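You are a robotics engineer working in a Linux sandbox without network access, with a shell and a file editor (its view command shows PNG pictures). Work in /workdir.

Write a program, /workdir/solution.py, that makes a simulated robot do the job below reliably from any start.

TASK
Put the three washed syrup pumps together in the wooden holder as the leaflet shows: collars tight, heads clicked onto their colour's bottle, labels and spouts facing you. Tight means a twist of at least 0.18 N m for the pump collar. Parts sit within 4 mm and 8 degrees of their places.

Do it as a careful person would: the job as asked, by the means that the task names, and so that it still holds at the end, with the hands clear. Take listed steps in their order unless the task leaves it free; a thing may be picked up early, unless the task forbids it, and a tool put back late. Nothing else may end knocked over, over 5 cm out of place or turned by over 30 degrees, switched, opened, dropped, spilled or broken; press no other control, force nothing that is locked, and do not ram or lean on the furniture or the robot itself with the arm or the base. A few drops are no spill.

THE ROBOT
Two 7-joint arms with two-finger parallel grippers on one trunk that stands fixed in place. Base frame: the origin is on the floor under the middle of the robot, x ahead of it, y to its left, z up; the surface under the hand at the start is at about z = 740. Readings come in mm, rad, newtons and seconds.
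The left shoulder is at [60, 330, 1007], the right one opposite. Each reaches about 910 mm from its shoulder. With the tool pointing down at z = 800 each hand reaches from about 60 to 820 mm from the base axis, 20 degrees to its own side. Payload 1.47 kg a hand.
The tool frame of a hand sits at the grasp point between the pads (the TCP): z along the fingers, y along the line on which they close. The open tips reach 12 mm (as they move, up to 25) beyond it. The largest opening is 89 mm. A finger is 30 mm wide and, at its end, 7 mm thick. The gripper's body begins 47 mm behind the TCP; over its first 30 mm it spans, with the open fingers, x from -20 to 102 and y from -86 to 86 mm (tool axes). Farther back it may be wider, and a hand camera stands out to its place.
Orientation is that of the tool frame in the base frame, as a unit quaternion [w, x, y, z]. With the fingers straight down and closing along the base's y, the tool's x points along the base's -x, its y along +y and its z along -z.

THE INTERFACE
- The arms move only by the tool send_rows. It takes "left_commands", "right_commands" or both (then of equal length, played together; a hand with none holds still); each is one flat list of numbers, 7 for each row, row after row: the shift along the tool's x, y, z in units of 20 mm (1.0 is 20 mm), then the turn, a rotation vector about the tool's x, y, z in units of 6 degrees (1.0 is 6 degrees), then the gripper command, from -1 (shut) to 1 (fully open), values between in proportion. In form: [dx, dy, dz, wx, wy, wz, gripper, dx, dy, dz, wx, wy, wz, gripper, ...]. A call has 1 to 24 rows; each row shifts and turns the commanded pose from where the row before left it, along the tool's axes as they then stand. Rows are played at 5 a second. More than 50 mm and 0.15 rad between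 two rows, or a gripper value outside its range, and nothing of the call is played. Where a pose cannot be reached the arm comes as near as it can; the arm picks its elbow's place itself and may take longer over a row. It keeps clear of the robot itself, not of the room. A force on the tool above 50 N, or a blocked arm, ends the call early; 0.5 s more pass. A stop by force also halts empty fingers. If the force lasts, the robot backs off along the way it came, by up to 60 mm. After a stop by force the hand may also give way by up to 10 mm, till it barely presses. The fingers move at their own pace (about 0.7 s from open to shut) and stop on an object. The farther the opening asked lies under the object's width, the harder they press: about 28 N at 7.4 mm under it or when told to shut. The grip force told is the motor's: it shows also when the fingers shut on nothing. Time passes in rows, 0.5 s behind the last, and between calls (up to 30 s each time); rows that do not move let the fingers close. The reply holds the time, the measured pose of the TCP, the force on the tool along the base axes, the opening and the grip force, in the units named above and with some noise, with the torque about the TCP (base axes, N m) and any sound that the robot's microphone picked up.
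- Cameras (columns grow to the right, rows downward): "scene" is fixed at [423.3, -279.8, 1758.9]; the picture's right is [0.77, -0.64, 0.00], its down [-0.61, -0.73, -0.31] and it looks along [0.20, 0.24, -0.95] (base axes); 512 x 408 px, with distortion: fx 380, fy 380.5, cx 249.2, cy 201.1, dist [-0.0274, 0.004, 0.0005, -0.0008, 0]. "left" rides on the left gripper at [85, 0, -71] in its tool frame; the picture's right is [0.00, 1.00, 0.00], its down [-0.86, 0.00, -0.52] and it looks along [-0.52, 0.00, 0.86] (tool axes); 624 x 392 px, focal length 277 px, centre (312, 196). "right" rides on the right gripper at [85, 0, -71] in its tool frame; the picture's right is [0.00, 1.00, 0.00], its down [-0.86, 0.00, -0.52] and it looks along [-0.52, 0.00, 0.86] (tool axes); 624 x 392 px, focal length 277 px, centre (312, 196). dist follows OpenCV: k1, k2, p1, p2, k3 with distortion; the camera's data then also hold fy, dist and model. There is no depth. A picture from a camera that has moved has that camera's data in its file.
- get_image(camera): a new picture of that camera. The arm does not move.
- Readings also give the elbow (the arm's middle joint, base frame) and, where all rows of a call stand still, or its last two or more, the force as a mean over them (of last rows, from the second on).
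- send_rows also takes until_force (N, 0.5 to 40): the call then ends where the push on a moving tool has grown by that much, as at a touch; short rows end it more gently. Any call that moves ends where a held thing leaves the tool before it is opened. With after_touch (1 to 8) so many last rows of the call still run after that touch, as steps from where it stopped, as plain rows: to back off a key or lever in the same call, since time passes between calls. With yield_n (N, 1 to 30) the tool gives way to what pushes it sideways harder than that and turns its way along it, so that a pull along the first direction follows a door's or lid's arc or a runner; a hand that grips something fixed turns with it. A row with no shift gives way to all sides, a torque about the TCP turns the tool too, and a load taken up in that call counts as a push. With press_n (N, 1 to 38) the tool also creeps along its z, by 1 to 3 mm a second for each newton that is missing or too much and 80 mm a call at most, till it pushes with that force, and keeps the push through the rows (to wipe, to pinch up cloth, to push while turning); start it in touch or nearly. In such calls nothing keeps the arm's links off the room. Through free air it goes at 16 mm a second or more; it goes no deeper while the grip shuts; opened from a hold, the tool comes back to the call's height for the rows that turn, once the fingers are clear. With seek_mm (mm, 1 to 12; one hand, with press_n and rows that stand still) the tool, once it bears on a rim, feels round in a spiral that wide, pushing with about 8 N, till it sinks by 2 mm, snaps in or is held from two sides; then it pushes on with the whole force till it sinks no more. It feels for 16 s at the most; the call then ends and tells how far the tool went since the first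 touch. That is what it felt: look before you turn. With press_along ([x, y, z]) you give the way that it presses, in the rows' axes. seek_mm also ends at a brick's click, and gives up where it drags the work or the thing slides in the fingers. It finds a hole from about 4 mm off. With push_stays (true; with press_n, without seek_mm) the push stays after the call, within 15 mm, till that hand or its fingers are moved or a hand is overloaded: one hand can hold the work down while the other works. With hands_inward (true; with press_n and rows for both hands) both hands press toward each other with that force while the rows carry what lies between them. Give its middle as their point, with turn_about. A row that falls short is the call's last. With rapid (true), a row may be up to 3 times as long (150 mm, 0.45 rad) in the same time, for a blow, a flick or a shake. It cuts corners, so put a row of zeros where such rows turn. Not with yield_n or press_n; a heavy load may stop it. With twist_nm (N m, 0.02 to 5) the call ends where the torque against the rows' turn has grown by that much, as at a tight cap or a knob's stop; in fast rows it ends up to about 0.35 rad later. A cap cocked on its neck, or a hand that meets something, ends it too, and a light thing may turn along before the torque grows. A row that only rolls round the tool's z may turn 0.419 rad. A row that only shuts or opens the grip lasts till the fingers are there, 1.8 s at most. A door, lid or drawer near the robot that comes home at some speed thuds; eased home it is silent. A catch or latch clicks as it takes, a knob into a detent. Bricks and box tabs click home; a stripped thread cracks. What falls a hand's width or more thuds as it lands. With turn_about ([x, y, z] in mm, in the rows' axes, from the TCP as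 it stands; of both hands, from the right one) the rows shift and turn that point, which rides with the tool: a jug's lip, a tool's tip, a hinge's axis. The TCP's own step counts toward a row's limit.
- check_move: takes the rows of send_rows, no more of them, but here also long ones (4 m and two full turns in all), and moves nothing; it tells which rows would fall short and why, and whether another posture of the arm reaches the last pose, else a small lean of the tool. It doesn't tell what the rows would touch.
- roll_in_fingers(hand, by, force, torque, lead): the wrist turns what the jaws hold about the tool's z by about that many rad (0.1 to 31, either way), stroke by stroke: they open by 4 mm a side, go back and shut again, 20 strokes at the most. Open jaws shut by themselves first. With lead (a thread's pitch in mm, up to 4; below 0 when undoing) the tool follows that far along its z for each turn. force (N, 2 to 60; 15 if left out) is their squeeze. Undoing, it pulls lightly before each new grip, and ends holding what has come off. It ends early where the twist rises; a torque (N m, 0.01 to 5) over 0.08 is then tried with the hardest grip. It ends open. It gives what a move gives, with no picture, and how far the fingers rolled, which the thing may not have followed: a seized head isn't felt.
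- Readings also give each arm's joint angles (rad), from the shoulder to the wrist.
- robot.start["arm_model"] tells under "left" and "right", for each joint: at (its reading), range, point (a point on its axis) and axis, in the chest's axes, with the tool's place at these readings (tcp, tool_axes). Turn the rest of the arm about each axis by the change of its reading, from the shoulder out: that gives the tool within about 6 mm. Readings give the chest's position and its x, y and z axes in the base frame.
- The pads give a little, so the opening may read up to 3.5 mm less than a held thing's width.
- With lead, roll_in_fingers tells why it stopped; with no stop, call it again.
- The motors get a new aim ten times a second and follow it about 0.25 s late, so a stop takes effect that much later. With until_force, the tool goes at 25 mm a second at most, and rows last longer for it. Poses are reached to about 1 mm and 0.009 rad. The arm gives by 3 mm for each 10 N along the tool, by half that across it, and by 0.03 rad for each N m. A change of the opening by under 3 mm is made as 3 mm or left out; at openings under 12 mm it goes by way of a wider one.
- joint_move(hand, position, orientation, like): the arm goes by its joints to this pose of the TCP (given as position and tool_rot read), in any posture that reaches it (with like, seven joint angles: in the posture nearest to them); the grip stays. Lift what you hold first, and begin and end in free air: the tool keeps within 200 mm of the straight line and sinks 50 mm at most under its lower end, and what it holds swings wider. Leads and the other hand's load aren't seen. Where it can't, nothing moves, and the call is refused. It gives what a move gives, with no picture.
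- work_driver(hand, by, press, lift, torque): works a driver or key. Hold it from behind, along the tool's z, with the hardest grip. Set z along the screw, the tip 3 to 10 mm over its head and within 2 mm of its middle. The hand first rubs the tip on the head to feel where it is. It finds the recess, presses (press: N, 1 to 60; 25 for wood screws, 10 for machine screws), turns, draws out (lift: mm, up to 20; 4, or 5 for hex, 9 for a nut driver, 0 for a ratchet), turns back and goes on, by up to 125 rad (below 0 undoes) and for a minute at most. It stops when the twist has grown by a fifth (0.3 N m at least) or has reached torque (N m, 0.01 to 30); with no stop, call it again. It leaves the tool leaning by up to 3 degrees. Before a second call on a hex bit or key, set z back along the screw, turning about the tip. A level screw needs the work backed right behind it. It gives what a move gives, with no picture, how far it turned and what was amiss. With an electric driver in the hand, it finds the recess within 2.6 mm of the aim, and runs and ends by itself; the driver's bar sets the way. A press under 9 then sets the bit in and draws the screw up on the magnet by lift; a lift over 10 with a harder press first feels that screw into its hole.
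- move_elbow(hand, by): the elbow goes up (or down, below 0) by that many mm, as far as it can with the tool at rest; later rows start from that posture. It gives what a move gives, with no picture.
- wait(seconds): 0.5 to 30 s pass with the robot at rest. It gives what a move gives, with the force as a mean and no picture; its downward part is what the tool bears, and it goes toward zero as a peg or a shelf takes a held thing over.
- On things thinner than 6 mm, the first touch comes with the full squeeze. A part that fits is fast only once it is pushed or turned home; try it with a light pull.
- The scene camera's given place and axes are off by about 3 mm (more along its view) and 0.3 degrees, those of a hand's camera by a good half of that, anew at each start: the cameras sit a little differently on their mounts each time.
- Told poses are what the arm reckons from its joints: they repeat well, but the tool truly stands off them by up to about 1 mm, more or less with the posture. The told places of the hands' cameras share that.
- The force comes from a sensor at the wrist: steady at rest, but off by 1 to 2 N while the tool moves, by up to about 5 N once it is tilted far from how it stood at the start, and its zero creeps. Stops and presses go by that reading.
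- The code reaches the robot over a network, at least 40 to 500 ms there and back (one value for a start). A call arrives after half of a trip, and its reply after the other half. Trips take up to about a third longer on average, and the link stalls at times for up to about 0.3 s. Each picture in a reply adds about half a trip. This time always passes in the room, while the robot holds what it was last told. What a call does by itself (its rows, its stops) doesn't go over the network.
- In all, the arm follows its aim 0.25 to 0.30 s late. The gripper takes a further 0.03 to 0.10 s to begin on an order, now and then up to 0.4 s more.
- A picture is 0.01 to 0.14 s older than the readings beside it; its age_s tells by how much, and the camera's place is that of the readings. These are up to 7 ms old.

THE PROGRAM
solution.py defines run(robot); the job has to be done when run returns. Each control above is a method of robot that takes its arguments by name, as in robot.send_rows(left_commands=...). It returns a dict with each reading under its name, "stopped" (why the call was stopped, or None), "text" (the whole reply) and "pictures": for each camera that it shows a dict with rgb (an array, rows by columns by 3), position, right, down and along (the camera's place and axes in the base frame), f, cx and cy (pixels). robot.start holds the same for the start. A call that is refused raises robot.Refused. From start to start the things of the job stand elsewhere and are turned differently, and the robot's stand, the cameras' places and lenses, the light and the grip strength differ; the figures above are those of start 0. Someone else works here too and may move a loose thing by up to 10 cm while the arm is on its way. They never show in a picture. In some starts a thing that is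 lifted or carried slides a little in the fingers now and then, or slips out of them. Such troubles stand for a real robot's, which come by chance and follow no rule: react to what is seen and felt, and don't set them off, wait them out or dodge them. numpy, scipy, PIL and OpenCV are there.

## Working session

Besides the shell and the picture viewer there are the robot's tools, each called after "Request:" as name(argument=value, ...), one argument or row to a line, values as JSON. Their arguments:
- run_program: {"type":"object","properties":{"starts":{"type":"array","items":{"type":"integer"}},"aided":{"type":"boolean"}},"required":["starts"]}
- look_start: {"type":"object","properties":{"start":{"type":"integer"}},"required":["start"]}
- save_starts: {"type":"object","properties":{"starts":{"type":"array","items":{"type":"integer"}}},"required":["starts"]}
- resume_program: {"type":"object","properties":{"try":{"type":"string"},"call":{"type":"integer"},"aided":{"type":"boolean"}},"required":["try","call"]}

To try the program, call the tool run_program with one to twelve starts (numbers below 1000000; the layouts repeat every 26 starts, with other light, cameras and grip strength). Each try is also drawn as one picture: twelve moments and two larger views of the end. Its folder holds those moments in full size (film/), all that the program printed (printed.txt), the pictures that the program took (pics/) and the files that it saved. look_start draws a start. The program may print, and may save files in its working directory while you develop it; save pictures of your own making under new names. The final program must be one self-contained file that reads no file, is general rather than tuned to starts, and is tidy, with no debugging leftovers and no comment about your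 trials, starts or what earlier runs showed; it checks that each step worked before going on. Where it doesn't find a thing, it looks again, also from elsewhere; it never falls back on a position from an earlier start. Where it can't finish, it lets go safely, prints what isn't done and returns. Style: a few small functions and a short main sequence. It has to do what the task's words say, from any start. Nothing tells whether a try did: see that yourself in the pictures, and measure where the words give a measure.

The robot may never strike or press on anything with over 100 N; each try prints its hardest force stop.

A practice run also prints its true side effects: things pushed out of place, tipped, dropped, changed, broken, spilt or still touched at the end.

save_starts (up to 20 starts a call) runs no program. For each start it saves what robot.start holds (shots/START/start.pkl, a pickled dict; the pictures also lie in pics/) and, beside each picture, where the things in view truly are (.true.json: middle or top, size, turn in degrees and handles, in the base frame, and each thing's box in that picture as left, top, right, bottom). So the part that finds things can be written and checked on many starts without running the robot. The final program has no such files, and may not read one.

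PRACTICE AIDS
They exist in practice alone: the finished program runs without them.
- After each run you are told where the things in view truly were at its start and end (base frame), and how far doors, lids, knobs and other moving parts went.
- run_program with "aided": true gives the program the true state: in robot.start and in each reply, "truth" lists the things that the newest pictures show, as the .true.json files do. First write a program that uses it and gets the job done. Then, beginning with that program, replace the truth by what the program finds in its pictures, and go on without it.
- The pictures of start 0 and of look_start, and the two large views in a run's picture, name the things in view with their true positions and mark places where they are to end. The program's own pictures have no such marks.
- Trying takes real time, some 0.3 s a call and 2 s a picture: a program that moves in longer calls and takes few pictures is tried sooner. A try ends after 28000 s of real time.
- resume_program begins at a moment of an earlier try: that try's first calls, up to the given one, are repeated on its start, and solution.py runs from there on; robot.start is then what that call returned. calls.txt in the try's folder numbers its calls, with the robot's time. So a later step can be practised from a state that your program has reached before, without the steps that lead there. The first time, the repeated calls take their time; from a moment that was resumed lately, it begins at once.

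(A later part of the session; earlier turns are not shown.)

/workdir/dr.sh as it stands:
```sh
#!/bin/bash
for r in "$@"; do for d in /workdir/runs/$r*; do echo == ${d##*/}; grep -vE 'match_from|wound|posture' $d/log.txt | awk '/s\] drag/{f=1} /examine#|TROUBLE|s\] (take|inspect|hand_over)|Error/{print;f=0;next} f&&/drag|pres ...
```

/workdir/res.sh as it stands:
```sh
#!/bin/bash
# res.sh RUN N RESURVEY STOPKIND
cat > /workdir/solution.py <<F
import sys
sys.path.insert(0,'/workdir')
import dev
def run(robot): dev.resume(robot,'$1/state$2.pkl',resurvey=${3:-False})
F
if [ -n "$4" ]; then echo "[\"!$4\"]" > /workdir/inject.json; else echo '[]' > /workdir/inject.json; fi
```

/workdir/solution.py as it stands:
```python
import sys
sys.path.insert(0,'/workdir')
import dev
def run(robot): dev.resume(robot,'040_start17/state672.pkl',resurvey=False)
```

Request:
resume_program(
  try="040_start13",
  call=721,
)

```text
start 13: the program ran to its end; ended at 1673 s after 1 calls; force stops 0; side effects: none; picture: runs/043_start13/film.png
truly, at the start (base frame, mm): vanilla pump bottle middle [512.0, 232.0, 803.0], turned -55.0 degrees; pump barrel middle [707.0, -301.0, 816.0], turned -77.0 degrees; pump piston middle [552.0, -442.0, 776.0], turned -63.0 degrees; cherry pump bottle middle [705.0, -51.0, 803.0], turned 54.0 degrees; pump barrel middle [719.0, -350.0, 816.0], turned -77.0 degrees; pump piston middle [575.0, -487.0, 776.0], turned -63.0 degrees; mint pump bottle middle [388.0, -145.0, 803.0], turned -161.0 degrees; pump barrel middle [730.0, -399.0, 816.0], turned -77.0 degrees; pump piston middle [597.0, -531.0, 776.0], turned -63.0 degrees; pump collar middle [629.0, -194.0, 753.0], turned 156.0 degrees; yellow pump head middle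 [685.0, 116.0, 752.0], turned 167.0 degrees; pump collar middle [620.0, -25.0, 753.0], turned -58.0 degrees; red pump head middle [632.0, 229.0, 752.0], turned 42.0 degrees; pump collar middle [422.0, 107.0, 753.0], turned -77.0 degrees; green pump head middle [805.0, 145.0, 752.0], turned 138.0 degrees; peg board middle [530.0, 80.0, 756.0], turned -90.0 degrees
truly, at the end (base frame, mm): vanilla pump bottle middle [550.0, -110.0, 807.0], turned -90.0 degrees; pump barrel middle [550.0, -110.0, 816.0], turned -57.0 degrees; pump piston middle [550.0, -198.0, 881.0], turned 57.0 degrees; cherry pump bottle middle [550.0, -199.0, 807.0], turned -90.0 degrees; pump barrel middle [549.0, -198.0, 816.0], turned 2.0 degrees; mint pump bottle middle [551.0, -290.0, 807.0], turned -90.0 degrees; pump barrel middle [550.0, -290.0, 816.0], turned -74.0 degrees; pump piston middle [505.0, -211.0, 746.0], turned 1.0 degrees; pump collar middle [629.0, -194.0, 753.0], turned 156.0 degrees; yellow pump head middle [685.0, 116.0, 752.0], turned 167.0 degrees; pump collar middle [620.0, -25.0, 753.0], turned -58.0 degrees; red pump head middle [632.0, 229.0, 752.0], turned 42.0 degrees; pump collar middle [422.0, 107.0, 753.0], turned -77.0 degrees; green pump head middle [805.0, 145.0, 752.0], turned 138.0 degrees; piston holder middle [575.0, -487.0, 752.0], turned -63.0 degrees
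EXC AttributeError("'code' object has no attribute 'co_namein'")
```

```bash
cd /workdir && ./res.sh 040_start17 672 False piston
```

```text
(no output)
```

Request:
resume_program(
  try="040_start17",
  call=672,
)

```text
start 17: the program ran to its end; ended at 1568 s after 1 calls; force stops 0; side effects: none; picture: runs/044_start17/film.png
truly, at the start (base frame, mm): vanilla pump bottle middle [882.0, 92.0, 803.0], turned 170.0 degrees; pump barrel middle [754.0, -330.0, 816.0], turned -91.0 degrees; pump piston middle [548.0, -432.0, 776.0], turned -117.0 degrees; cherry pump bottle middle [769.0, 175.0, 803.0], turned 72.0 degrees; pump barrel middle [753.0, -380.0, 816.0], turned -91.0 degrees; pump piston middle [526.0, -477.0, 776.0], turned -117.0 degrees; mint pump bottle middle [751.0, -219.0, 803.0], turned -137.0 degrees; pump barrel middle [751.0, -430.0, 816.0], turned -91.0 degrees; pump piston middle [503.0, -522.0, 776.0], turned -117.0 degrees; pump collar middle [663.0, -346.0, 753.0], turned -19.0 degrees; yellow pump head middle [582.0, 46.0, 754.0], turned 73.0 degrees; pump collar middle [757.0, -57.0, 753.0], turned 97.0 degrees; red pump head middle [566.0, 138.0, 752.0], turned -6.0 degrees; pump collar middle [731.0, 292.0, 753.0], turned -112.0 degrees; green pump head middle [480.0, -29.0, 752.0], turned 172.0 degrees; drying stand middle [753.0, -380.0, 805.0], turned -91.0 degrees
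truly, at the end (base frame, mm): vanilla pump bottle middle [601.0, -110.0, 807.0], turned -91.0 degrees; pump barrel middle [601.0, -110.0, 816.0], turned -130.0 degrees; pump piston middle [548.0, -432.0, 776.0], turned -117.0 degrees; cherry pump bottle middle [600.0, -200.0, 807.0], turned -90.0 degrees; pump barrel middle [600.0, -200.0, 816.0], turned -73.0 degrees; pump piston middle [526.0, -477.0, 776.0], turned -117.0 degrees; mint pump bottle middle [600.0, -290.0, 807.0], turned -90.0 degrees; pump barrel middle [712.0, -260.0, 749.0], turned 69.0 degrees; pump piston middle [503.0, -522.0, 776.0], turned -117.0 degrees; pump collar middle [452.0, -275.0, 753.0], turned -145.0 degrees; yellow pump head middle [582.0, 46.0, 754.0], turned 73.0 degrees; pump collar middle [757.0, -57.0, 753.0], turned 97.0 degrees; red pump head middle [568.0, 140.0, 752.0], turned -12.0 degrees; pump collar middle [731.0, 292.0, 753.0], turned -112.0 degrees; drying stand middle [753.0, -380.0, 805.0], turned -91.0 degrees; leaflet middle [969.0, -200.0, 973.0], turned -90.0 degrees
EXC AttributeError("'code' object has no attribute 'co_namein'")
```

```bash
cd /workdir && N=34 ./dr.sh 043 044
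```

```text
== 043_start13
0 drag piston@[ 501.5 -178.6 747.5]
 return bench.drag(part)
 File "/workdir/dev.py", line 79, in drag
 drag0(b,p)
 File "/workdir/core.py", line 1405, in drag
 if sys._getframe(1).f_code.co_namein('click_on','stroke'): say(' press',h.pose[:3,3],'F',np.array(h.reading('wrist_force')))
AttributeError: 'code' object has no attribute 'co_namein'. Did you mean: 'co_name'?
== 044_start17
0 drag barrel@[ 655.3 -236.8 743.9]
 return bench.drag(part)
 File "/workdir/dev.py", line 79, in drag
 drag0(b,p)
 File "/workdir/core.py", line 1405, in drag
 if sys._getframe(1).f_code.co_namein('click_on','stroke'): say(' press',h.pose[:3,3],'F',np.array(h.reading('wrist_force')))
AttributeError: 'code' object has no attribute 'co_namein'. Did you mean: 'co_name'?
```

```bash
cd /workdir && sed -i "s/co_namein(/co_name in (/" dev.py && ./res.sh 040_start13 721 False collar
```

```text
(no output)
```

Request:
resume_program(
  try="040_start13",
  call=721,
)

```text
start 13: the program ran to its end; ended at 2203 s after 194 calls; force stops 0; side effects: none; picture: runs/045_start13/film.png
truly, at the start (base frame, mm): vanilla pump bottle middle [512.0, 232.0, 803.0], turned -55.0 degrees; pump barrel middle [707.0, -301.0, 816.0], turned -77.0 degrees; pump piston middle [552.0, -442.0, 776.0], turned -63.0 degrees; cherry pump bottle middle [705.0, -51.0, 803.0], turned 54.0 degrees; pump barrel middle [719.0, -350.0, 816.0], turned -77.0 degrees; pump piston middle [575.0, -487.0, 776.0], turned -63.0 degrees; mint pump bottle middle [388.0, -145.0, 803.0], turned -161.0 degrees; pump barrel middle [730.0, -399.0, 816.0], turned -77.0 degrees; pump piston middle [597.0, -531.0, 776.0], turned -63.0 degrees; pump collar middle [629.0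, -194.0, 753.0], turned 156.0 degrees; yellow pump head middle [685.0, 116.0, 752.0], turned 167.0 degrees; pump collar middle [620.0, -25.0, 753.0], turned -58.0 degrees; red pump head middle [632.0, 229.0, 752.0], turned 42.0 degrees; pump collar middle [422.0, 107.0, 753.0], turned -77.0 degrees; green pump head middle [805.0, 145.0, 752.0], turned 138.0 degrees; peg board middle [530.0, 80.0, 756.0], turned -90.0 degrees
truly, at the end (base frame, mm): vanilla pump bottle middle [550.0, -110.0, 807.0], turned -90.0 degrees; pump barrel middle [550.0, -110.0, 816.0], turned -57.0 degrees; pump piston middle [550.0, -198.0, 881.0], turned 57.0 degrees; cherry pump bottle middle [550.0, -199.0, 807.0], turned -90.0 degrees; pump barrel middle [549.0, -198.0, 816.0], turned 2.0 degrees; pump piston middle [550.0, -110.0, 881.0], turned -20.0 degrees; mint pump bottle middle [551.0, -290.0, 807.0], turned -90.0 degrees; pump barrel middle [550.0, -290.0, 816.0], turned -74.0 degrees; pump piston middle [550.0, -290.0, 881.0], turned 175.0 degrees; pump collar middle [629.0, -194.0, 753.0], turned 156.0 degrees; yellow pump head middle [685.0, 116.0, 752.0], turned 167.0 degrees; pump collar middle [620.0, -25.0, 753.0], turned -58.0 degrees; red pump head middle [632.0, 229.0, 752.0], turned 42.0 degrees; pump collar middle [422.0, 107.0, 753.0], turned -77.0 degrees; green pump head middle [805.0, 145.0, 752.0], turned 138.0 degrees; drying stand middle [719.0, -350.0, 805.0], turned -77.0 degrees
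Setback: the piston is not where it was put.
EXC SystemError('stop')
```

```bash
cd /workdir && ./res.sh 040_start17 672 False piston
```

```text
(no output)
```

Request:
resume_program(
  try="040_start17",
  call=672,
)

```text
start 17: the program ran to its end; ended at 1908 s after 152 calls; force stops 0; side effects: none; picture: runs/046_start17/film.png
truly, at the start (base frame, mm): vanilla pump bottle middle [882.0, 92.0, 803.0], turned 170.0 degrees; pump barrel middle [754.0, -330.0, 816.0], turned -91.0 degrees; pump piston middle [548.0, -432.0, 776.0], turned -117.0 degrees; cherry pump bottle middle [769.0, 175.0, 803.0], turned 72.0 degrees; pump barrel middle [753.0, -380.0, 816.0], turned -91.0 degrees; pump piston middle [526.0, -477.0, 776.0], turned -117.0 degrees; mint pump bottle middle [751.0, -219.0, 803.0], turned -137.0 degrees; pump barrel middle [751.0, -430.0, 816.0], turned -91.0 degrees; pump piston middle [503.0, -522.0, 776.0], turned -117.0 degrees; pump collar middle [663.0, -346.0, 753.0], turned -19.0 degrees; yellow pump head middle [582.0, 46.0, 754.0], turned 73.0 degrees; pump collar middle [757.0, -57.0, 753.0], turned 97.0 degrees; red pump head middle [566.0, 138.0, 752.0], turned -6.0 degrees; pump collar middle [731.0, 292.0, 753.0], turned -112.0 degrees; green pump head middle [480.0, -29.0, 752.0], turned 172.0 degrees; drying stand middle [753.0, -380.0, 805.0], turned -91.0 degrees
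truly, at the end (base frame, mm): vanilla pump bottle middle [601.0, -110.0, 807.0], turned -91.0 degrees; pump barrel middle [601.0, -110.0, 816.0], turned -130.0 degrees; pump piston middle [548.0, -432.0, 776.0], turned -117.0 degrees; cherry pump bottle middle [600.0, -200.0, 807.0], turned -90.0 degrees; pump barrel middle [600.0, -200.0, 816.0], turned -73.0 degrees; pump piston middle [526.0, -477.0, 776.0], turned -117.0 degrees; mint pump bottle middle [600.0, -290.0, 807.0], turned -90.0 degrees; pump barrel middle [600.0, -290.0, 816.0], turned -93.0 degrees; pump piston middle [503.0, -522.0, 776.0], turned -117.0 degrees; pump collar middle [452.0, -275.0, 753.0], turned -145.0 degrees; pump collar middle [757.0, -57.0, 753.0], turned 97.0 degrees; red pump head middle [568.0, 140.0, 752.0], turned -12.0 degrees; pump collar middle [731.0, 292.0, 753.0], turned -112.0 degrees; green pump head middle [480.0, -29.0, 752.0], turned 172.0 degrees; drying stand middle [753.0, -380.0, 805.0], turned -91.0 degrees; piston holder middle [526.0, -477.0, 752.0], turned -117.0 degrees
Setback: the barrel slipped out of the fingers.
EXC SystemError('stop')
```

```bash
cd /workdir && N=30 ./dr.sh 045 046
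```

```text
== 045_start13
0 drag piston@[ 501.5 -178.6 747.5]
5 fit#1 drag piston 0.50 top [ 507.2 -242.2 745.1] d [-3.4 -0.2 0. ] r [-0. -0. 1.3] tilt 92.2 yaw 90
10 ! touch 
10 feel [ 481.3 -188.8 765.6] err [ 0.2 -1.1 5.1] F [-0.3 0.5 0.7] op 0.0 [-179. -15. 0.]
11 press [ 482. -190.1 770.5] F [-1.9 2. 6.4]
12 press [ 479.7 -178.5 767. ] F [-0.8 -0.4 3.9]
13 press [ 477.6 -168.6 766.9] F [-0.5 -2.9 5.6]
14 press [ 476.7 -155.9 767. ] F [-0.5 -2.4 5.4]
15 press [ 474.6 -143.8 766.9] F [-0.3 -2.8 6. ]
16 press [ 473.2 -133.3 767.1] F [-0.5 -2.9 6. ]
17 press [ 471.5 -121.4 767.1] F [ 0. -2.5 7.4]
18 press [ 470.4 -109.7 767.1] F [-0.2 -3. 6.1]
19 press [468.1 -97.6 766.9] F [-0.4 -2.4 5. ]
20 press [466.7 -88. 767. ] F [-1.2 -2.9 6. ]
21 press [465.3 -75.5 766.8] F [-0.3 -3. 5.9]
22 press [463.3 -64.4 767.1] F [ 0.3 -2.9 6.2]
23 press [461.4 -51.5 766.9] F [-0.1 -2.3 5.4]
24 press [460.2 -40.4 766.9] F [ 0.2 -2.4 5.5]
25 press [458.9 -30.1 766.9] F [ 0. -2.6 5.3]
26 press [456.6 -18. 767.1] F [-0.5 -3.3 5.9]
27 press [454.6 -6. 767. ] F [-0.5 -2.2 4.7]
41 examine#78 piston guess [475.1 -26.7 746.3] -> [511.4 27.8 742.2] merit 0.34 edge 0.65 tilt 87 views 4
41 TROUBLE the piston is not where it was put
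83 examine#433 piston guess [ 506.1 -209.4 746.3] -> [ 505.7 -209.1 746.1] merit 0.55 edge 0.71 tilt 93 views 7
83 drag piston@[ 506.2 -177.1 747.9]
88 fit#434 drag piston 0.56 top [ 504.1 -241.3 744.7] d [-1. -0.3 0. ] r [-0.1 -0. 3.5] tilt 92.8 yaw -162
96 ! touch 
96 feel [ 485. -192.2 763.8] err [0.4 1.9 7.2] F [-0.2 0. 1.3] op 0.0 [-177. -15. 25.]
97 press [ 485.4 -190.7 770.9] F [-0.8 2.1 5.1]
98 press [ 485.3 -201. 771.3] F [-1.1 3. 6.5]
== 046_start17
0 drag barrel@[ 655.3 -236.8 743.9]
2 fit#1 drag barrel 0.83 top [ 770.9 -282.3 753.5] d [-0.4 0. -0.8] r [ 0.2 0.7 -0.1] tilt 85.9 yaw 69
9 ! touch 
9 feel [ 690.5 -250.6 770.7] err [-2.9 0.6 4.2] F [-1.1 0.9 0.4] op 0.0 [ 0. -1. -0.]
10 press [ 688.8 -247.9 774.8] F [-3.4 1.5 6.6]
11 press [ 687.7 -243.4 773.6] F [-0.3 -0.1 5.8]
12 press [ 681.5 -228.7 768.6] F [-1.2 0.9 2.7]
13 press [ 684. -221.4 764.7] F [-4.5 -0.9 5.3]
26 examine#78 barrel guess [ 709.3 -230.8 749.8] -> [ 715.7 -249.6 748.6] merit 0.63 edge 0.85 tilt 86 views 4
26 take barrel@[ 654.9 -235.9 744.6] grip(right,w6.6,o26.6,c25)
37 TROUBLE the barrel slipped out of the fingers
79 examine#479 barrel guess [ 718.2 -239.9 748.9] -> [ 717.9 -239.8 748.6] merit 0.82 edge 0.88 tilt 85 views 7
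79 take barrel@[ 656.1 -232.9 743.8] grip(right,w6.6,o26.6,c25)
116 examine#558 barrel guess [429.9 101.9 753.8] -> [428.9 101.5 747.9] merit 0.64 edge 0.88 tilt 86 views 4
116 take barrel@[366.6 101.2 745.6] grip(left,w20.5,o40.5,c7)
125 hand_over
150 inspect barrel@[ 602.9 -290.1 761.1] green
 if p.kind==stop[0]: raise SystemError('stop')
SystemError: stop
```

```bash
cd /workdir && N=70 ./dr.sh 045 | tail -n +31 | cut -c1-120; grep -n "def drag" -A16 src/g_bench.py; grep -n "def stroke" -A9 src/d_hand.py
```

```text
98 press [ 485.3 -201. 771.3] F [-1.1 3. 6.5]
99 press [ 484.9 -212.9 771.1] F [0.2 2.4 5. ]
100 press [ 485.3 -224.4 771.1] F [-0.6 2.4 6.6]
101 press [ 484.3 -235.9 771. ] F [-0.5 2.6 6.3]
102 press [ 484.1 -246.8 771.4] F [-0.2 1.9 5.8]
103 press [ 484.6 -258.5 771.4] F [-0.1 2.4 5.7]
104 press [ 484.3 -269.4 771.3] F [0.1 2.7 5.9]
105 press [ 483.5 -281.1 771. ] F [0.2 2.4 5.9]
106 press [ 484.1 -292.2 770.9] F [-0.3 2.5 5.9]
107 press [ 483.3 -303.3 771.1] F [-0.3 2.8 6.1]
108 press [ 482.8 -315.6 771.1] F [-0.6 2.5 6.3]
109 press [ 483.9 -325.9 771.3] F [-0.6 2.8 6.3]
110 press [ 482.7 -337.8 771. ] F [0. 2.8 6.4]
111 press [ 482.9 -349.3 770.9] F [-0.3 2.7 5.6]
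112 press [ 482.3 -359.6 766.8] F [-0.4 0.3 1.1]
126 examine#511 piston guess [ 499.6 -378.7 746.3] -> [ 507.1 -375.8 746. ] merit 0.65 edge 0.68 tilt 93 views 4
126 take piston@[ 515.6 -345. 748.4] grip(right,w13,o33,c18)
158 examine#592 piston guess [381.3 1.6 746.5] -> [440.7 -47.6 745.4] merit 0.56 edge 0.58 tilt 92 views 4
158 take piston@[408.7 -48. 747.4] grip(left,w13,o33,c11)
170 hand_over
192 inspect piston@[ 550.8 -288.4 852.8] green
 if p.kind==stop[0]: raise SystemError('stop')
SystemError: stop
249:    def drag(self, part):
250-        """Draws a part that can't be gripped where it lies into the open, under the tips of shut fingers."""
251-        side, pose, shift = plan_dragging(part, self.others(part))
252-        hand, offset = self.hands[side], np.linalg.inv(part.pose) @ pose
253-        hand.asked = WIDE
254-        self.travel(hand, pose)
255-        self.see_again(part, [hand.look()])
256-        hand.open_to(0)
257-        hand.move(at_height(part.pose @ offset, hand.pose[2, 3]), within=0.6)
258-        if hand.feel(shifted(part.pose @ offset, -8 * UP), force=3, step=4) < 25:
259-            start = hand.pose
260-            hand.stroke(shift)
261-            part.pose = shifted(part.pose, (hand.pose - start)[:3, 3] * [1, 1, 0])
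262-        self.find_again(part)
263-
264-    def hand_over(self):
265-        """The left hand passes a part that it holds by the foot to the right one, which then holds it upright."""
86:    def stroke(self, shift):
87-        """Goes by a level shift while it bears on a thing, till it drops off that thing or is held up."""
88-        start, down = self.pose, (-self.pose[2, :3]).tolist()
89-        for share in np.linspace(0, 1, int(np.linalg.norm(shift) / 12) + 2):
90-            goal = at_height(shifted(start, share * shift), self.pose[2, 3])
91-            self.play(line(self.side, self.pose, goal, 4) + [goal], press_n=6, press_along=down)
92-            if self.pose[2, 3] < start[2, 3] - 9 or np.hypot(*self.reading('wrist_force')[:2]) > 14:
93-                break
94-
95-    def rise(self, by):
```

```bash
cd /workdir && ls && wc -l src/*.py && cat src/a_head.py src/b_shapes.py src/c_room.py
```

```text
__pycache__
boards.json
build.sh
case0.pkl
core.py
dev.py
dr.sh
ds.py
ev.sh
exp_drop.py
exp_head.py
exp_head2.py
exp_meet.py
exp_res.py
exp_tight.py
exp_unwind.py
geo.py
holders.json
inject.json
lg.sh
lib0.py
montage.py
pics
res.sh
runs
shots
show.py
sol_dev.py
solution.py
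src
src_v22
src_v25
src_v27
start0
t_dims.py
t_drag.py
t_dropview.py
t_ex.py
t_fallen.py
t_find.py
t_fit.py
t_hand.py
t_pist.py
t_plan.py
t_plan2.py
t_plan3.py
t_plan4.py
t_search.py
t_survey.py
t_thin.py
t_tmp.py
t_top.py
t_why.py
tab.py
truthlay.py
v
  128 src/a_head.py
   92 src/b_shapes.py
  324 src/c_room.py
  154 src/d_hand.py
  184 src/e_view.py
  124 src/f_find.py
  145 src/f_findb.py
  296 src/g_bench.py
  290 src/h_task.py
 1737 total
"""Puts three syrup pumps together in their wooden holder, in the order of the leaflet.

The right hand does all the fitting, with a fresh close look before each grip and each fit. A part that it can't
take from straight above is first carried to a free spot by whichever hand reaches it.
Lengths are in mm and angles in degrees. A part's frame has its origin at the foot of its axis, z up along the
axis and x toward the label or spout.
"""
from contextlib import suppress
from dataclasses import dataclass, field
from itertools import cycle, product

import cv2
import numpy as np
from scipy.ndimage import gaussian_filter1d
from scipy.spatial import ConvexHull
from scipy.spatial.transform import Rotation

TABLE = 740.0
HOLDER_TOP = TABLE + 35.5
POCKET_PITCH = 90.0
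COLOURS = ('yellow', 'red', 'green')  # from left to right, as the leaflet shows them
KINDS = ('bottle', 'barrel', 'piston', 'collar', 'head')  # in the order in which they are fitted
HEIGHT = {'bottle': 126, 'barrel': 125, 'piston': 64, 'collar': 27, 'head': 24}
SEAT = {'bottle': TABLE + 4, 'barrel': TABLE + 14, 'piston': TABLE + 109, 'collar': TABLE + 114.5, 'head': TABLE + 161}
SHOULDER = {'left': np.array([60, 330, 1007.0]), 'right': np.array([60, -330, 1007.0])}
WIDE = 89.0
UP = np.array([0, 0, 1.0])


class Trouble(Exception):
    """A step did not work out; it may be tried again."""


class Short(Trouble):
    """An arm did not get all the way to a pose."""


# ---------------------------------------------------------------- frames

def frame(position=(0, 0, 0), yaw=0.0, pitch=0.0, roll=0.0):
    """A 4 x 4 pose, turned about z, then about its own y, then about its own x."""
    pose = np.eye(4)
    pose[:3, :3] = Rotation.from_euler('ZYX', [yaw, pitch, roll], degrees=True).as_matrix()
    pose[:3, 3] = position
    return pose


def tool_frame(position, yaw, lean=0.0, roll=0.0):
    """A tool pose with the camera toward yaw and the fingers down, swung toward yaw by lean and to its left by roll."""
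    return frame(position, yaw) @ nudged((0, 0, 0, roll, -lean, 0)) * [1, -1, -1, 1]


def tool_angles(pose):
    """The yaw, lean and roll of tool_frame."""
    turn = Rotation.from_matrix(pose[:3, :3] * [1, -1, -1])
    yaw = wrap(2 * np.degrees(np.arctan2(*turn.as_quat()[2:])))
    roll, pitch, _ = (Rotation.from_euler('z', -yaw, degrees=True) * turn).as_rotvec(degrees=True)
    return np.array([yaw, -pitch, roll])


def heading(tool):
    """The yaw of a tool pose without roll, even one whose fingers point up."""
    return np.degrees(np.arctan2(tool[0, 1], -tool[1, 1]))


def nudged(by):
    """A pose from three shifts and a rotation vector."""
    pose = frame(by[:3])
    pose[:3, :3] = Rotation.from_rotvec(by[3:], degrees=True).as_matrix()
    return pose


def shifted(pose, by):
    pose = pose.copy()
    pose[:3, 3] += by
    return pose


def at_height(pose, z):
    return shifted(pose, UP * (z - pose[2, 3]))


def apply(pose, points):
    return np.asarray(points, float) @ pose[:3, :3].T + pose[:3, 3]


def wrap(angle):
    return (angle + 180) % 360 - 180


def yaw_of(pose):
    return np.degrees(np.arctan2(pose[1, 0], pose[0, 0]))


def tilt_of(pose):
    return np.degrees(np.arccos(np.clip(pose[2, 2], -1, 1)))


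def is_upright(pose):
    return tilt_of(pose) < 10


def gap(pose, other):
    """The level distance between two poses."""
    return np.hypot(*(pose[:2, 3] - other[:2, 3]))


def outward(side, position):
    """The direction in which a point lies from a shoulder."""
    return np.degrees(np.arctan2(position[1] - SHOULDER[side][1], position[0] - SHOULDER[side][0]))


@dataclass(eq=False)
class Thing:
    kind: str
    pose: np.ndarray
    colour: str = None
    score: float = 0.0
    lost: bool = False  # its pose can't be trusted
    tried: list = field(default_factory=list)  # the grips with which it did not get to its place

    @property
    def middle(self):
        return apply(self.pose, UP * HEIGHT.get(self.kind, 0) / 2)

    @property
    def corners(self):
        return apply(self.pose, np.vstack([solid.corners for solid in SOLIDS[self.kind]]))


# ---------------------------------------------------------------- shapes of the things

def oblong(length, width, z, corner=0.0, y=0.0):
    """A level outline with these half sizes and rounded corners."""
    angles = np.radians(np.arange(5, 360, 10) if corner else np.arange(45, 360, 90))
    way = np.column_stack([np.cos(angles), np.sin(angles)])
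    points = np.sign(way) * [length - corner, width - corner] + corner * way + [0, y]
    return np.column_stack([points, np.full(len(points), z)])


def ring(radius, z):
    return oblong(radius, radius, z, radius)


class Solid:
    """A convex body between two outlines, of which those named in rims show as edges."""

    def __init__(self, low, high, rims=(0, 1)):
        self.ends, self.rims = np.array([low, high]), rims
        self.corners = np.vstack(self.ends)
        self.middle = self.corners.mean(axis=0)
        self.radius = np.linalg.norm(self.corners - self.middle, axis=1).max()
        self.planes = np.unique(ConvexHull(self.corners).equations.round(4), axis=0)

    def edges(self, eye):
        """The lines that may show from this viewpoint, as pairs of points."""
        low, high = self.ends
        facing = np.sum(np.cross(np.roll(low, -1, 0) - low, high - low) * (eye - low), axis=1) > 0
        turning = (facing != np.roll(facing, 1)) | (len(low) == 4)
        return np.concatenate([np.stack([low, high], 1)[turning]] + [loop(self.ends[k]) for k in self.rims])

    def hides(self, points, eye):
        depth = points @ self.planes[:, :3].T + self.planes[:, 3] + 0.15
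        slope = (eye - points) @ self.planes[:, :3].T
        crossing = -depth / np.where(slope == 0, 1e-9, slope)
        enters = np.where(slope < 0, crossing, 0).max(axis=1).clip(0)
        leaves = np.where(slope >= 0, crossing, 1).min(axis=1).clip(None, 1)
        return enters < leaves


def loop(outline):
    return np.stack([outline, np.roll(outline, -1, 0)], 1)


def rod(radius, low, high, rims=(0, 1)):
    return Solid(ring(radius, low), ring(radius, high), rims)


def slab(length, width, low, high):
    return Solid(oblong(length, width, low), oblong(length, width, high))


def pipe(radius, start, end):
    way = np.subtract(end, start)
    pose = frame(start, pitch=np.degrees(np.arctan2(way[0], way[2])))
    return Solid(apply(pose, ring(radius, 0)), apply(pose, ring(radius, np.linalg.norm(way))), ())


SOLIDS = {
    'bottle': [Solid(oblong(24.3, 24.3, 3, 7), oblong(24.3, 24.3, 96, 7), (0,)),
               Solid(oblong(24.3, 24.3, 96, 7), oblong(20.7, 20.7, 103, 7), ()), rod(13.4, 103, 126, (1,))],
    'barrel': [rod(3.3, 0, 76, (0,)), Solid(ring(5, 82), ring(10.2, 92), ()), rod(10.2, 92, 116.4, ()), rod(13.7, 116.4, 125.2)],
    'piston': [rod(5.5, 0, 19, ()), rod(6.5, 19, 27.6), rod(4.8, 27.6, 61.6, ()), Solid(ring(4.8, 61.6), ring(3.4, 64), (1,))],
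    'collar': [Solid(ring(17.85, 0.4), ring(17.5, 26.1))],
    'head': [rod(8.7, 0, 12.3, (0,)), rod(12.9, 12.3, 23.7), pipe(3.1, (12, 0, 18.4), (46.5, 0, 17.2)),
             pipe(3, (46.5, 0, 17.2), (46.5, 0, 9))],
    'holder': [slab(37.5, 134.4, 0, 35.5)],
    'stand': [slab(85, 25, 127, 130)] + [Solid(*(oblong(1.5, 25, z) + (x, 0, 0) for z in (3, 127))) for x in (-83.5, 83.5)],
    'rack': [slab(80, 25, 0, 24)],
    'board': [slab(85, 25, 0, 12)],
    'leaflet': [Solid(oblong(110, 235, 0) + (105, 0, 0), oblong(110, 235, 105) + (105, 0, 0)),
                Solid(oblong(100, 220, 100) + (115, 0, 0), oblong(20, 220, 380) + (195, 0, 0))],
}
# Other lines that show: the rims of holes, and the coils of the piston's spring.
MARKS = {'piston': [ring(5.5, z) for z in (4, 7, 10, 13, 16)],
         'bottle': [ring(10.9, 126)], 'barrel': [ring(8.3, 125.2)], 'collar': [ring(5.4, 27.2), ring(15.3, 0.3)],
         'head': [ring(5, 0)], 'holder': [oblong(26, 26, 35.5, y=y) for y in (-POCKET_PITCH, 0, POCKET_PITCH)]}


def tip_reach(opening):
    """How far the fingertips stand beyond the TCP; they swing forward as they close."""
    return np.sqrt(55 ** 2 - (opening / 2 - 9) ** 2) - 30


def finger_solids(opening):
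    """Bodies in the tool frame that amply cover the pads and their links."""
    y, tip = opening / 2, tip_reach(opening)
    outlines = [(16, 5.5, tip + 2, y + 4), (17, 10, tip - 40, y + 8.5), (17, 13, tip - 48, y + 12), (17, 22, -62, 42)]
    return [Solid(*(oblong(length, width, z, y=side * middle) for length, width, z, middle in pair))
            for side in (-1, 1) for pair in zip(outlines, outlines[1:])]


# ---------------------------------------------------------------- clearance and reach

# Upright blocks that cover each thing: middle x and y, half length, half width, corner radius, top.
BLOCKS = {
    'bottle': [(0, 0, 25, 25, 6, 103), (0, 0, 14, 14, 14, 126)],
    'barrel': [(0, 0, 14, 14, 14, 125)],
    'piston': [(0, 0, 6, 6, 6, 64)],
    'collar': [(0, 0, 18, 18, 18, 27)],
    'head': [(0, 0, 13, 13, 13, 24), (30, 0, 20, 3.5, 3.5, 21)],
    'holder': [(0, 0, 38, 135, 0, 36), (0, 0, 12, 157, 0, 3)],
    'stand': [(0, 0, 86, 26, 0, 130), (0, 0, 86, 41, 0, 3)],
    'rack': [(0, 0, 80, 25, 0, 24)],
    'board': [(0, 0, 85, 25, 0, 12)] + [(x, 0, 5, 5, 5, 32) for x in (-58, 0, 58)],
    'leaflet': [(125, 0, 125, 232, 0, 100)] + [(172 + 12 * k, 0, 150 - 12 * k, 216, 0, 140 + 40 * k) for k in range(8)],
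}
TABLE_BLOCK = (0, 0, 0, 2000, 2000, 0, TABLE + 1.5)


def blocks_of(things):
    """Rows of x, y, yaw (rad), half length, half width, corner radius, top."""
    rows = []
    for thing in things:
        if is_upright(thing.pose):
            for x, y, *size, top in BLOCKS[thing.kind]:
                middle = apply(thing.pose, (x, y, top))
                rows.append((*middle[:2], np.radians(yaw_of(thing.pose)), *size, middle[2]))
        else:
            for corners in (apply(thing.pose, solid.corners) for solid in SOLIDS[thing.kind]):
                middle, size, yaw = cv2.minAreaRect(np.float32(corners[:, :2]))
                rows.append((*middle, np.radians(yaw), *np.divide(size, 2), 0, corners[:, 2].max()))
    return np.reshape(rows, (-1, 7))


def distances(points, blocks):
    """From each point to each block; below 0 inside."""
    x, y, yaw, length, width, corner, top = blocks.T
    dx, dy = points[:, :1] - x, points[:, 1:2] - y
    u = np.abs(dx * np.cos(yaw) + dy * np.sin(yaw)) - length + corner
    v = np.abs(dy * np.cos(yaw) - dx * np.sin(yaw)) - width + corner
    beside = np.hypot(np.maximum(u, 0), np.maximum(v, 0)) + np.minimum(np.maximum(u, v), 0) - corner
    above = points[:, 2:] - top
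    return np.hypot(np.maximum(beside, 0), np.maximum(above, 0)) + np.minimum(np.maximum(beside, above), 0)


def room_at(points, things):
    """The least distance of the points from the table and the things."""
    return distances(points, np.vstack([TABLE_BLOCK, blocks_of(things)])).min()


def finger_balls(opening):
    """Balls (x, y, z, radius) in the tool frame that cover the fingers."""
    y, tip = opening / 2, tip_reach(opening)
    one = [(x, y + 3.5, tip - 4, 4) for x in (-11, -4, 4, 11)]
    one += [(x, y + 6.5, tip - back, 7) for x in (-9, 0, 9) for back in (15, 27, 39)]
    one += [(0, y + 9 + 27 * k, (tip - 48) * (1 - k) - 58 * k, 10) for k in (0, 0.33, 0.67, 1)]
    return np.array([(x, s * y, z, r) for x, y, z, r in one for s in (-1, 1)])


BODY_BALLS = np.array(
    [(x, y, -57, 11) for x in (-11, 11) for y in (-44, -22, 0, 22, 44)]
    + [(0, y, -80, 27) for y in (-30, 0, 30)] + [(0, y, z, 36) for y in (-18, 18) for z in (-110, -135)]
    + [(0, 0, z, 42) for z in (-170, -210, -255)] + [(93, 0, -80, 25), (66, 0, -105, 10)]
    + [(-51, y, z, 9) for y in (-11, 0, 11) for z in (-89, -102, -116)] + [(-37, 0, -94, 14), (0, -46, -172, 14)])


def wrist_of(side, pose):
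    """Where the wrist joint stands, and the direction from the tool's axis to it."""
    along, behind = pose[:3, 2], pose[:3, 3] - 247 * pose[:3, 2]
    inward = (SHOULDER[side] - behind) * [1, 1, 0]
    inward -= along * (inward @ along)
    inward /= np.linalg.norm(inward)
    return behind + 76 * inward, inward


def reach_left(side, pose):
    """How much farther the arm could stretch; below 0 where the pose is out of its reach."""
    wrist, inward = wrist_of(side, pose)
    span = np.linalg.norm(wrist - SHOULDER[side])
    if pose[:3, 0] @ inward > np.cos(np.radians(14)) or span < 190:
        return -1.0
    return 646 - span


def clearance(side, pose, opening, blocks, own):
    """The least room round the hand and wrist. The fingers may come close to what they stand over or are to grip."""
    fingers = finger_balls(opening)
    points = apply(pose, fingers[:, :3])
    beside = blocks[blocks[:, 6] > np.min(points[:, 2] - fingers[:, 3])]
    room = np.min(distances(points, beside) - fingers[:, 3:], initial=99)
    wrist, inward = wrist_of(side, pose)
    across = np.cross(inward, pose[:3, 2])
    points = np.vstack([apply(pose, BODY_BALLS[:, :3]), wrist + 45 * across, wrist - 45 * across])
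    radii = np.append(BODY_BALLS[:, 3], [52, 52])
    to_own = np.min(distances(points, own) - radii[:, None])
    return min(room, np.min(distances(points, blocks) - radii[:, None]), 4 * to_own)


def travel_height(things):
    """The height over which nothing stands in the way."""
    return np.max(blocks_of(thing for thing in things if thing.kind in HEIGHT)[:, 6], initial=TABLE + 139) + 18


# ---------------------------------------------------------------- ways to hold a part

AROUND = np.arange(0, 360, 15)
# Near each part's top: how far down its axis the pads reach, and its width there.
NEAR_TOP = {'bottle': (70, 49), 'barrel': (117, 27), 'piston': (34, 10), 'collar': (4, 35.5), 'head': (4, 26)}
# Near its foot, which leaves the top to the other hand: how far up its axis the pads reach, and its width there.
NEAR_FOOT = {'bottle': (55, 49), 'barrel': (112, 20.5), 'piston': (30, 13), 'collar': (11, 35.5), 'head': (9.5, 17.5)}
# The same for other places at which a lying part can be shifted.
ELSEWHERE = {'bottle': [(72, 49), (90, 49)], 'barrel': [(45, 6.6), (75, 6.6), (147, 27)], 'piston': [(22, 11), (60, 10), (80, 10)],
             'collar': [(28, 35.5), (46, 35.5)], 'head': []}


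def offset_from_above(point, yaw, lean, width):
    """The tool pose whose pads reach down to the given point, with the upright line over it well between them."""
    pose = tool_frame((0, 0, 0), yaw, lean)
    corner = apply(pose, (-11 * np.sign(lean + 1e-6), 0, tip_reach(width) - 4)) - 4 * UP
    inset = np.sign(lean + 1e-6) * np.interp(abs(lean), [0, 40, 60], [11, 0, -3])
    return shifted(pose, point - corner - inset * frame(yaw=yaw)[:3, 0])


def offset_from_side(limit, depth, yaw, lean, width):
    """The tool pose whose pads reach up the axis to a limit, and past the axis by a depth where they lie across it."""
    pose = tool_frame((0, 0, 0), 0, lean)
    corner = apply(pose, (15 * np.sign(lean), 0, tip_reach(width)))
    past = np.interp(abs(lean), [90, 135, 180], [depth, 0, -15])
    limit -= (10 + depth) * max(0, 1 / np.tan(np.radians(min(abs(lean), 90))))
    return frame(yaw=yaw) @ shifted(pose, (past * np.sign(lean), 0, limit) - corner)


def top_holds(part, leans, for_fitting):
    """Holds with which a part can be stood upright: the tool's pose in the part's frame, the width, and a cost."""
    depth, width = NEAR_TOP[part.kind]
    places = [((0, 0, depth), width, AROUND[::6] if part.kind == 'bottle' else AROUND, 0)]
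    if part.kind == 'head':
        places = [((0, 0, depth), width, (off, off + 180), abs(off) / 5) for off in (0, -14, 14, -26, 26)]
    if not for_fitting:
        places += {'bottle': [((0, 0, 108), 27, AROUND, 6)], 'collar': [((0, 0, 15), width, AROUND[::2], 10)],
                   'head': [((0, 0, 13), width, (0, 180, -35, 35, 145, -145), 10), ((35, 0, 9), 6.2, (0, 180), 12),
                            ((18, 0, 3), 62.5, (-90, 90), 25)]}.get(part.kind, [])
    return [(offset_from_above(point, yaw, lean, width), width, cost)
            for point, width, yaws, cost in places for yaw, lean in product(yaws, leans) if tilt_of(part.pose) < 50]


def side_holds(part, for_hand_over):
    """The same for a part that has fallen over."""
    places, leans = [NEAR_FOOT[part.kind]], [-90, -110, -135, -150, -165, -180]
    if not for_hand_over:
        places, leans = places + ELSEWHERE[part.kind], leans + [-70, 70, 90, 110, 135, 155]
    yaws = AROUND[::6] if part.kind == 'bottle' else AROUND + np.degrees(np.arctan2(part.pose[2, 1], part.pose[2, 0]))
    return [(offset_from_side(limit, depth, yaw, lean, width), width, cost)
            for (limit, width), (depth, cost), yaw, lean in product(places, ((9, 0), (6, 3), (3.5, 6)), yaws, leans)]


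# ---------------------------------------------------------------- choosing a grip

HANDY = 25  # the cost up to which a part is fitted from where it stands
TOP_HEAVY = ('barrel', 'piston')  # these don't stand on the table


@dataclass
class Grip:
    """A way to hold a part: the tool's pose in the part's frame, and the width between the pads."""
    side: str
    offset: np.ndarray
    width: float
    opening: float
    cost: float = 0.0


class Site:
    """A part among the other things."""

    def __init__(self, part, others):
        stack = [t for t in others if t.kind in HEIGHT and is_upright(t.pose) and gap(t.pose, part.pose) < 8]
        self.part, self.rise = part, travel_height(others) - part.corners[:, 2].min()
        self.blocks = np.vstack([TABLE_BLOCK, blocks_of(t for t in others if t not in stack)])
        self.own = blocks_of([part, *stack])

    def awkwardness(self, side, pose, opening):
        """What it costs to bring a hand down to a pose here and to lift the part; infinite where that can't be done."""
        yaw, lean, roll = tool_angles(pose)
        askew = abs(wrap(yaw - outward(side, pose[:3, 3])))
        if not -51 < lean < 63 or abs(roll) > 31 or (abs(lean) > 25 and askew > 110 - lean):
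            return np.inf
        stretch = min(reach_left(side, pose), reach_left(side, shifted(pose, UP * self.rise)))
        if stretch < 0 or (room := clearance(side, pose, opening, self.blocks, self.own)) < 3:
            return np.inf
        return 2 * max(0, 16 - room) + 0.3 * max(0, 30 - stretch) + 0.03 * askew + 0.15 * max(0, askew - 140) + 0.3 * abs(roll)

    def cost_of(self, grip, turn=0):
        return self.awkwardness(grip.side, self.part.pose @ frame(yaw=turn) @ grip.offset, grip.opening)

    def best_turn(self, grip):
        """The least cost of a grip here, and the turn of the part that gives it. Only round parts may be turned."""
        turns = (0,) if self.part.kind in ('bottle', 'head') else range(0, 360, 20)
        return min((self.cost_of(grip, turn), turn) for turn in turns)

    def grips(self, holds, sides=tuple(SHOULDER)):
        """Those of the holds with which the part can be lifted, the best first."""
        grips = []
        for offset, width, cost in holds:
            slant = 180 - tilt_of(self.part.pose @ offset)
            failed = sum(np.trace(offset[:3, :3].T @ tried.offset[:3, :3]) > 2.8 for tried in self.part.tried)
            for side, (spare, narrow) in product(sides if slant < 63 else (), ((20, 0), (11, 8))):
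                grips.append(Grip(side, offset, width, min(width + spare, WIDE)))
                grips[-1].cost = self.cost_of(grips[-1]) + cost + narrow + 0.3 * slant + 12 * failed
        return sorted((grip for grip in grips if grip.cost < np.inf), key=lambda grip: grip.cost)

    def carrying_grips(self):
        return self.grips(top_holds(self.part, (0, -10, 10, -20, 20, 30, 40, 50, 60), for_fitting=False))

    def shifting_grips(self):
        return self.grips(side_holds(self.part, for_hand_over=False))

    def hand_over_grips(self):
        return self.grips(side_holds(self.part, for_hand_over=True), ['left'])


def fitting_grip(part, seat, others):
    """The best grip of the right hand that takes a part from where it stands to its seat, or None."""
    holds = top_holds(part, (0, -10, 10, -20, 20, 30) if part.kind in TOP_HEAVY else (0,), for_fitting=True)
    grips, there = Site(part, others).grips(holds, ['right'])[:16], Site(Thing(part.kind, seat), others)
    for grip in grips:
        grip.cost += there.best_turn(grip)[0]
    return min((grip for grip in grips if grip.cost < np.inf), key=lambda grip: grip.cost, default=None)


def taking_grip(kind, giving):
    """The grip with which the right hand takes a part from the left: above the left's pads, and across them."""
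    yaw, (depth, width) = heading(giving.offset), NEAR_TOP[kind]
    yaw = 180 * round((yaw - 135) / 180) if kind == 'head' else yaw - 90
    return Grip('right', offset_from_above(UP * max(depth, NEAR_FOOT[kind][0] + 4), yaw, 0, width), width, width + 20)


def free_spots(things, near):
    """Places on the table that the right hand reaches from above, the roomy and near ones first."""
    holder = next(t for t in things if t.kind == 'holder')
    spots = np.array([(x, y, TABLE + 1) for x in range(330, 740, 25) for y in holder.pose[1, 3] + np.arange(-400, 425, 25)])
    room = distances(spots, blocks_of(things)).min(axis=1)
    usable = (room > 45) & (np.linalg.norm(spots - SHOULDER['right'], axis=1) < 690)
    order = np.argsort(0.1 * np.linalg.norm(spots - near, axis=1)[usable] - np.minimum(room[usable], 95))
    return (spots[usable][order] - UP)[:36:3]


def plan_standing(part, grip, seat, others, later):
    """The cost and pose of a free spot on which a part so held can be stood, to be fitted from there later on."""
    best = (np.inf, None)
    for spot, turn in product(free_spots(later, (part.middle + seat[:3, 3]) / 2), (0, -30, 30, -60, 60, -90, 90)):
        moved = Thing(part.kind, frame(spot, outward(grip.side, spot) + turn - tool_angles(grip.offset)[0]))
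        cost = Site(moved, others).cost_of(grip)
        if cost < best[0] and (then := fitting_grip(moved, seat, later)) and cost + then.cost < best[0]:
            best = (cost + then.cost, moved.pose)
            if best[0] < 15:
                break
    return best


def plan_laying(part, grip, others):
    """A pose in which a fallen part so held can be laid down, for the left hand to hand it over from there; or None."""
    tilt, level = tilt_of(part.pose), np.cross(UP, part.pose[:3, 2])
    flat = nudged((0, 0, 0, *level / np.linalg.norm(level) * ((180 if tilt > 135 else 90) - tilt))) @ part.pose
    for spot, turn in product(free_spots(others, (420, 100, TABLE)), (0, 45, -45, 90, -90, 135, -135, 180)):
        moved = Thing(part.kind, frame(yaw=turn - tool_angles(flat @ grip.offset)[0]) @ flat)
        moved.pose = shifted(moved.pose, spot - (*moved.middle[:2], moved.corners[:, 2].min()))
        site = Site(moved, others)
        if site.cost_of(grip) < HANDY and distances(moved.corners, blocks_of(others)).min() > 15:
            if any(then.cost < HANDY for then in site.hand_over_grips()):
                return moved.pose
    return None


def plan_relay(part, seat, others, later):
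    """A grip for a part, if there is one, and the pose in which to set it down; None where it is to be handed over."""
    site = Site(part, others)
    for grip in site.carrying_grips()[:40:4] if part.kind not in TOP_HEAVY else []:
        cost, pose = plan_standing(part, grip, seat, others, later)
        if cost < HANDY:
            return grip, pose
    if not is_upright(part.pose):
        handing, shifting = site.hand_over_grips(), site.shifting_grips()
        if handing and handing[0].cost < shifting[0].cost + 20:
            return handing[0], None
        for grip in shifting[:20:4]:
            if (pose := plan_laying(part, grip, others)) is not None:
                return grip, pose
    return None, None


def drag_shifts(part, others):
    """The level shifts along which a part is free to slide; first those that leave the most room for a hand."""
    blocks, shifts = blocks_of(others), []
    points = np.vstack([part.corners[::6], (part.corners[::6] + part.middle) / 2])
    in_way = blocks[blocks[:, 6] > points[:, 2].min() + 4]
    at_start = np.minimum(distances(points, in_way).min(axis=0), 2) - 1.5
    axis = part.pose[:3, 2] * (part.kind in (*TOP_HEAVY, 'collar') and not is_upright(part.pose))
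    for yaw in AROUND + np.degrees(np.arctan2(axis[1], axis[0])):
        for shift in np.outer(np.arange(20, 230, 15), frame(yaw=yaw)[:3, 0]):
            if (distances(points + shift, in_way).min(axis=0) < at_start).any():
                break
            middle = np.array([*(part.middle + shift)[:2], TABLE])
            cramped = np.max(25 + 0.45 * np.minimum(blocks[:, 6] - TABLE, 140) - distances(middle[None], blocks))
            far = min(np.linalg.norm(middle - shoulder) for shoulder in SHOULDER.values()) - 720
            rolling = np.linalg.norm(np.cross(shift, axis))
            shifts.append((max(0, cramped, far, 330 - middle[0]) + 0.1 * np.linalg.norm(shift) + 0.4 * rolling, shift))
    return [shift for _, shift in sorted(shifts, key=lambda pair: pair[0])]


def plan_dragging(part, others):
    """A hand, the pose in which its shut fingertips bear on a part, and the shift that drags the part into the open."""
    site, touches = Site(part, others), []
    tops = [(*apply(part.pose, solid.middle)[:2], apply(part.pose, solid.corners)[:, 2].max()) for solid in SOLIDS[part.kind]]
    for top, side, yaw, lean, roll, x in product(tops, SHOULDER, AROUND[::2], (0, -15, 15, -30, 30, 45), (0, -25, 25), (0, -11, 11)):
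        pose = tool_frame(top, yaw, lean, roll) @ frame((x, 0, -tip_reach(0)))
        cost = site.awkwardness(side, pose, 0) + 0.2 * abs(lean) + 0.3 * abs(x) + 0.3 * np.linalg.norm(top - part.middle)
        touches += [(cost, side, pose)] if cost < np.inf else []
    touches.sort(key=lambda touch: touch[0])
    for shift, (_, side, pose) in product(drag_shifts(part, others)[:60], touches[:40]):
        if all(site.awkwardness(side, shifted(pose, share * shift), 0) < np.inf for share in np.linspace(1, 0.1, 10)):
            return side, pose, shift
    raise Trouble(f'there is no way to take the {part.kind}')
```

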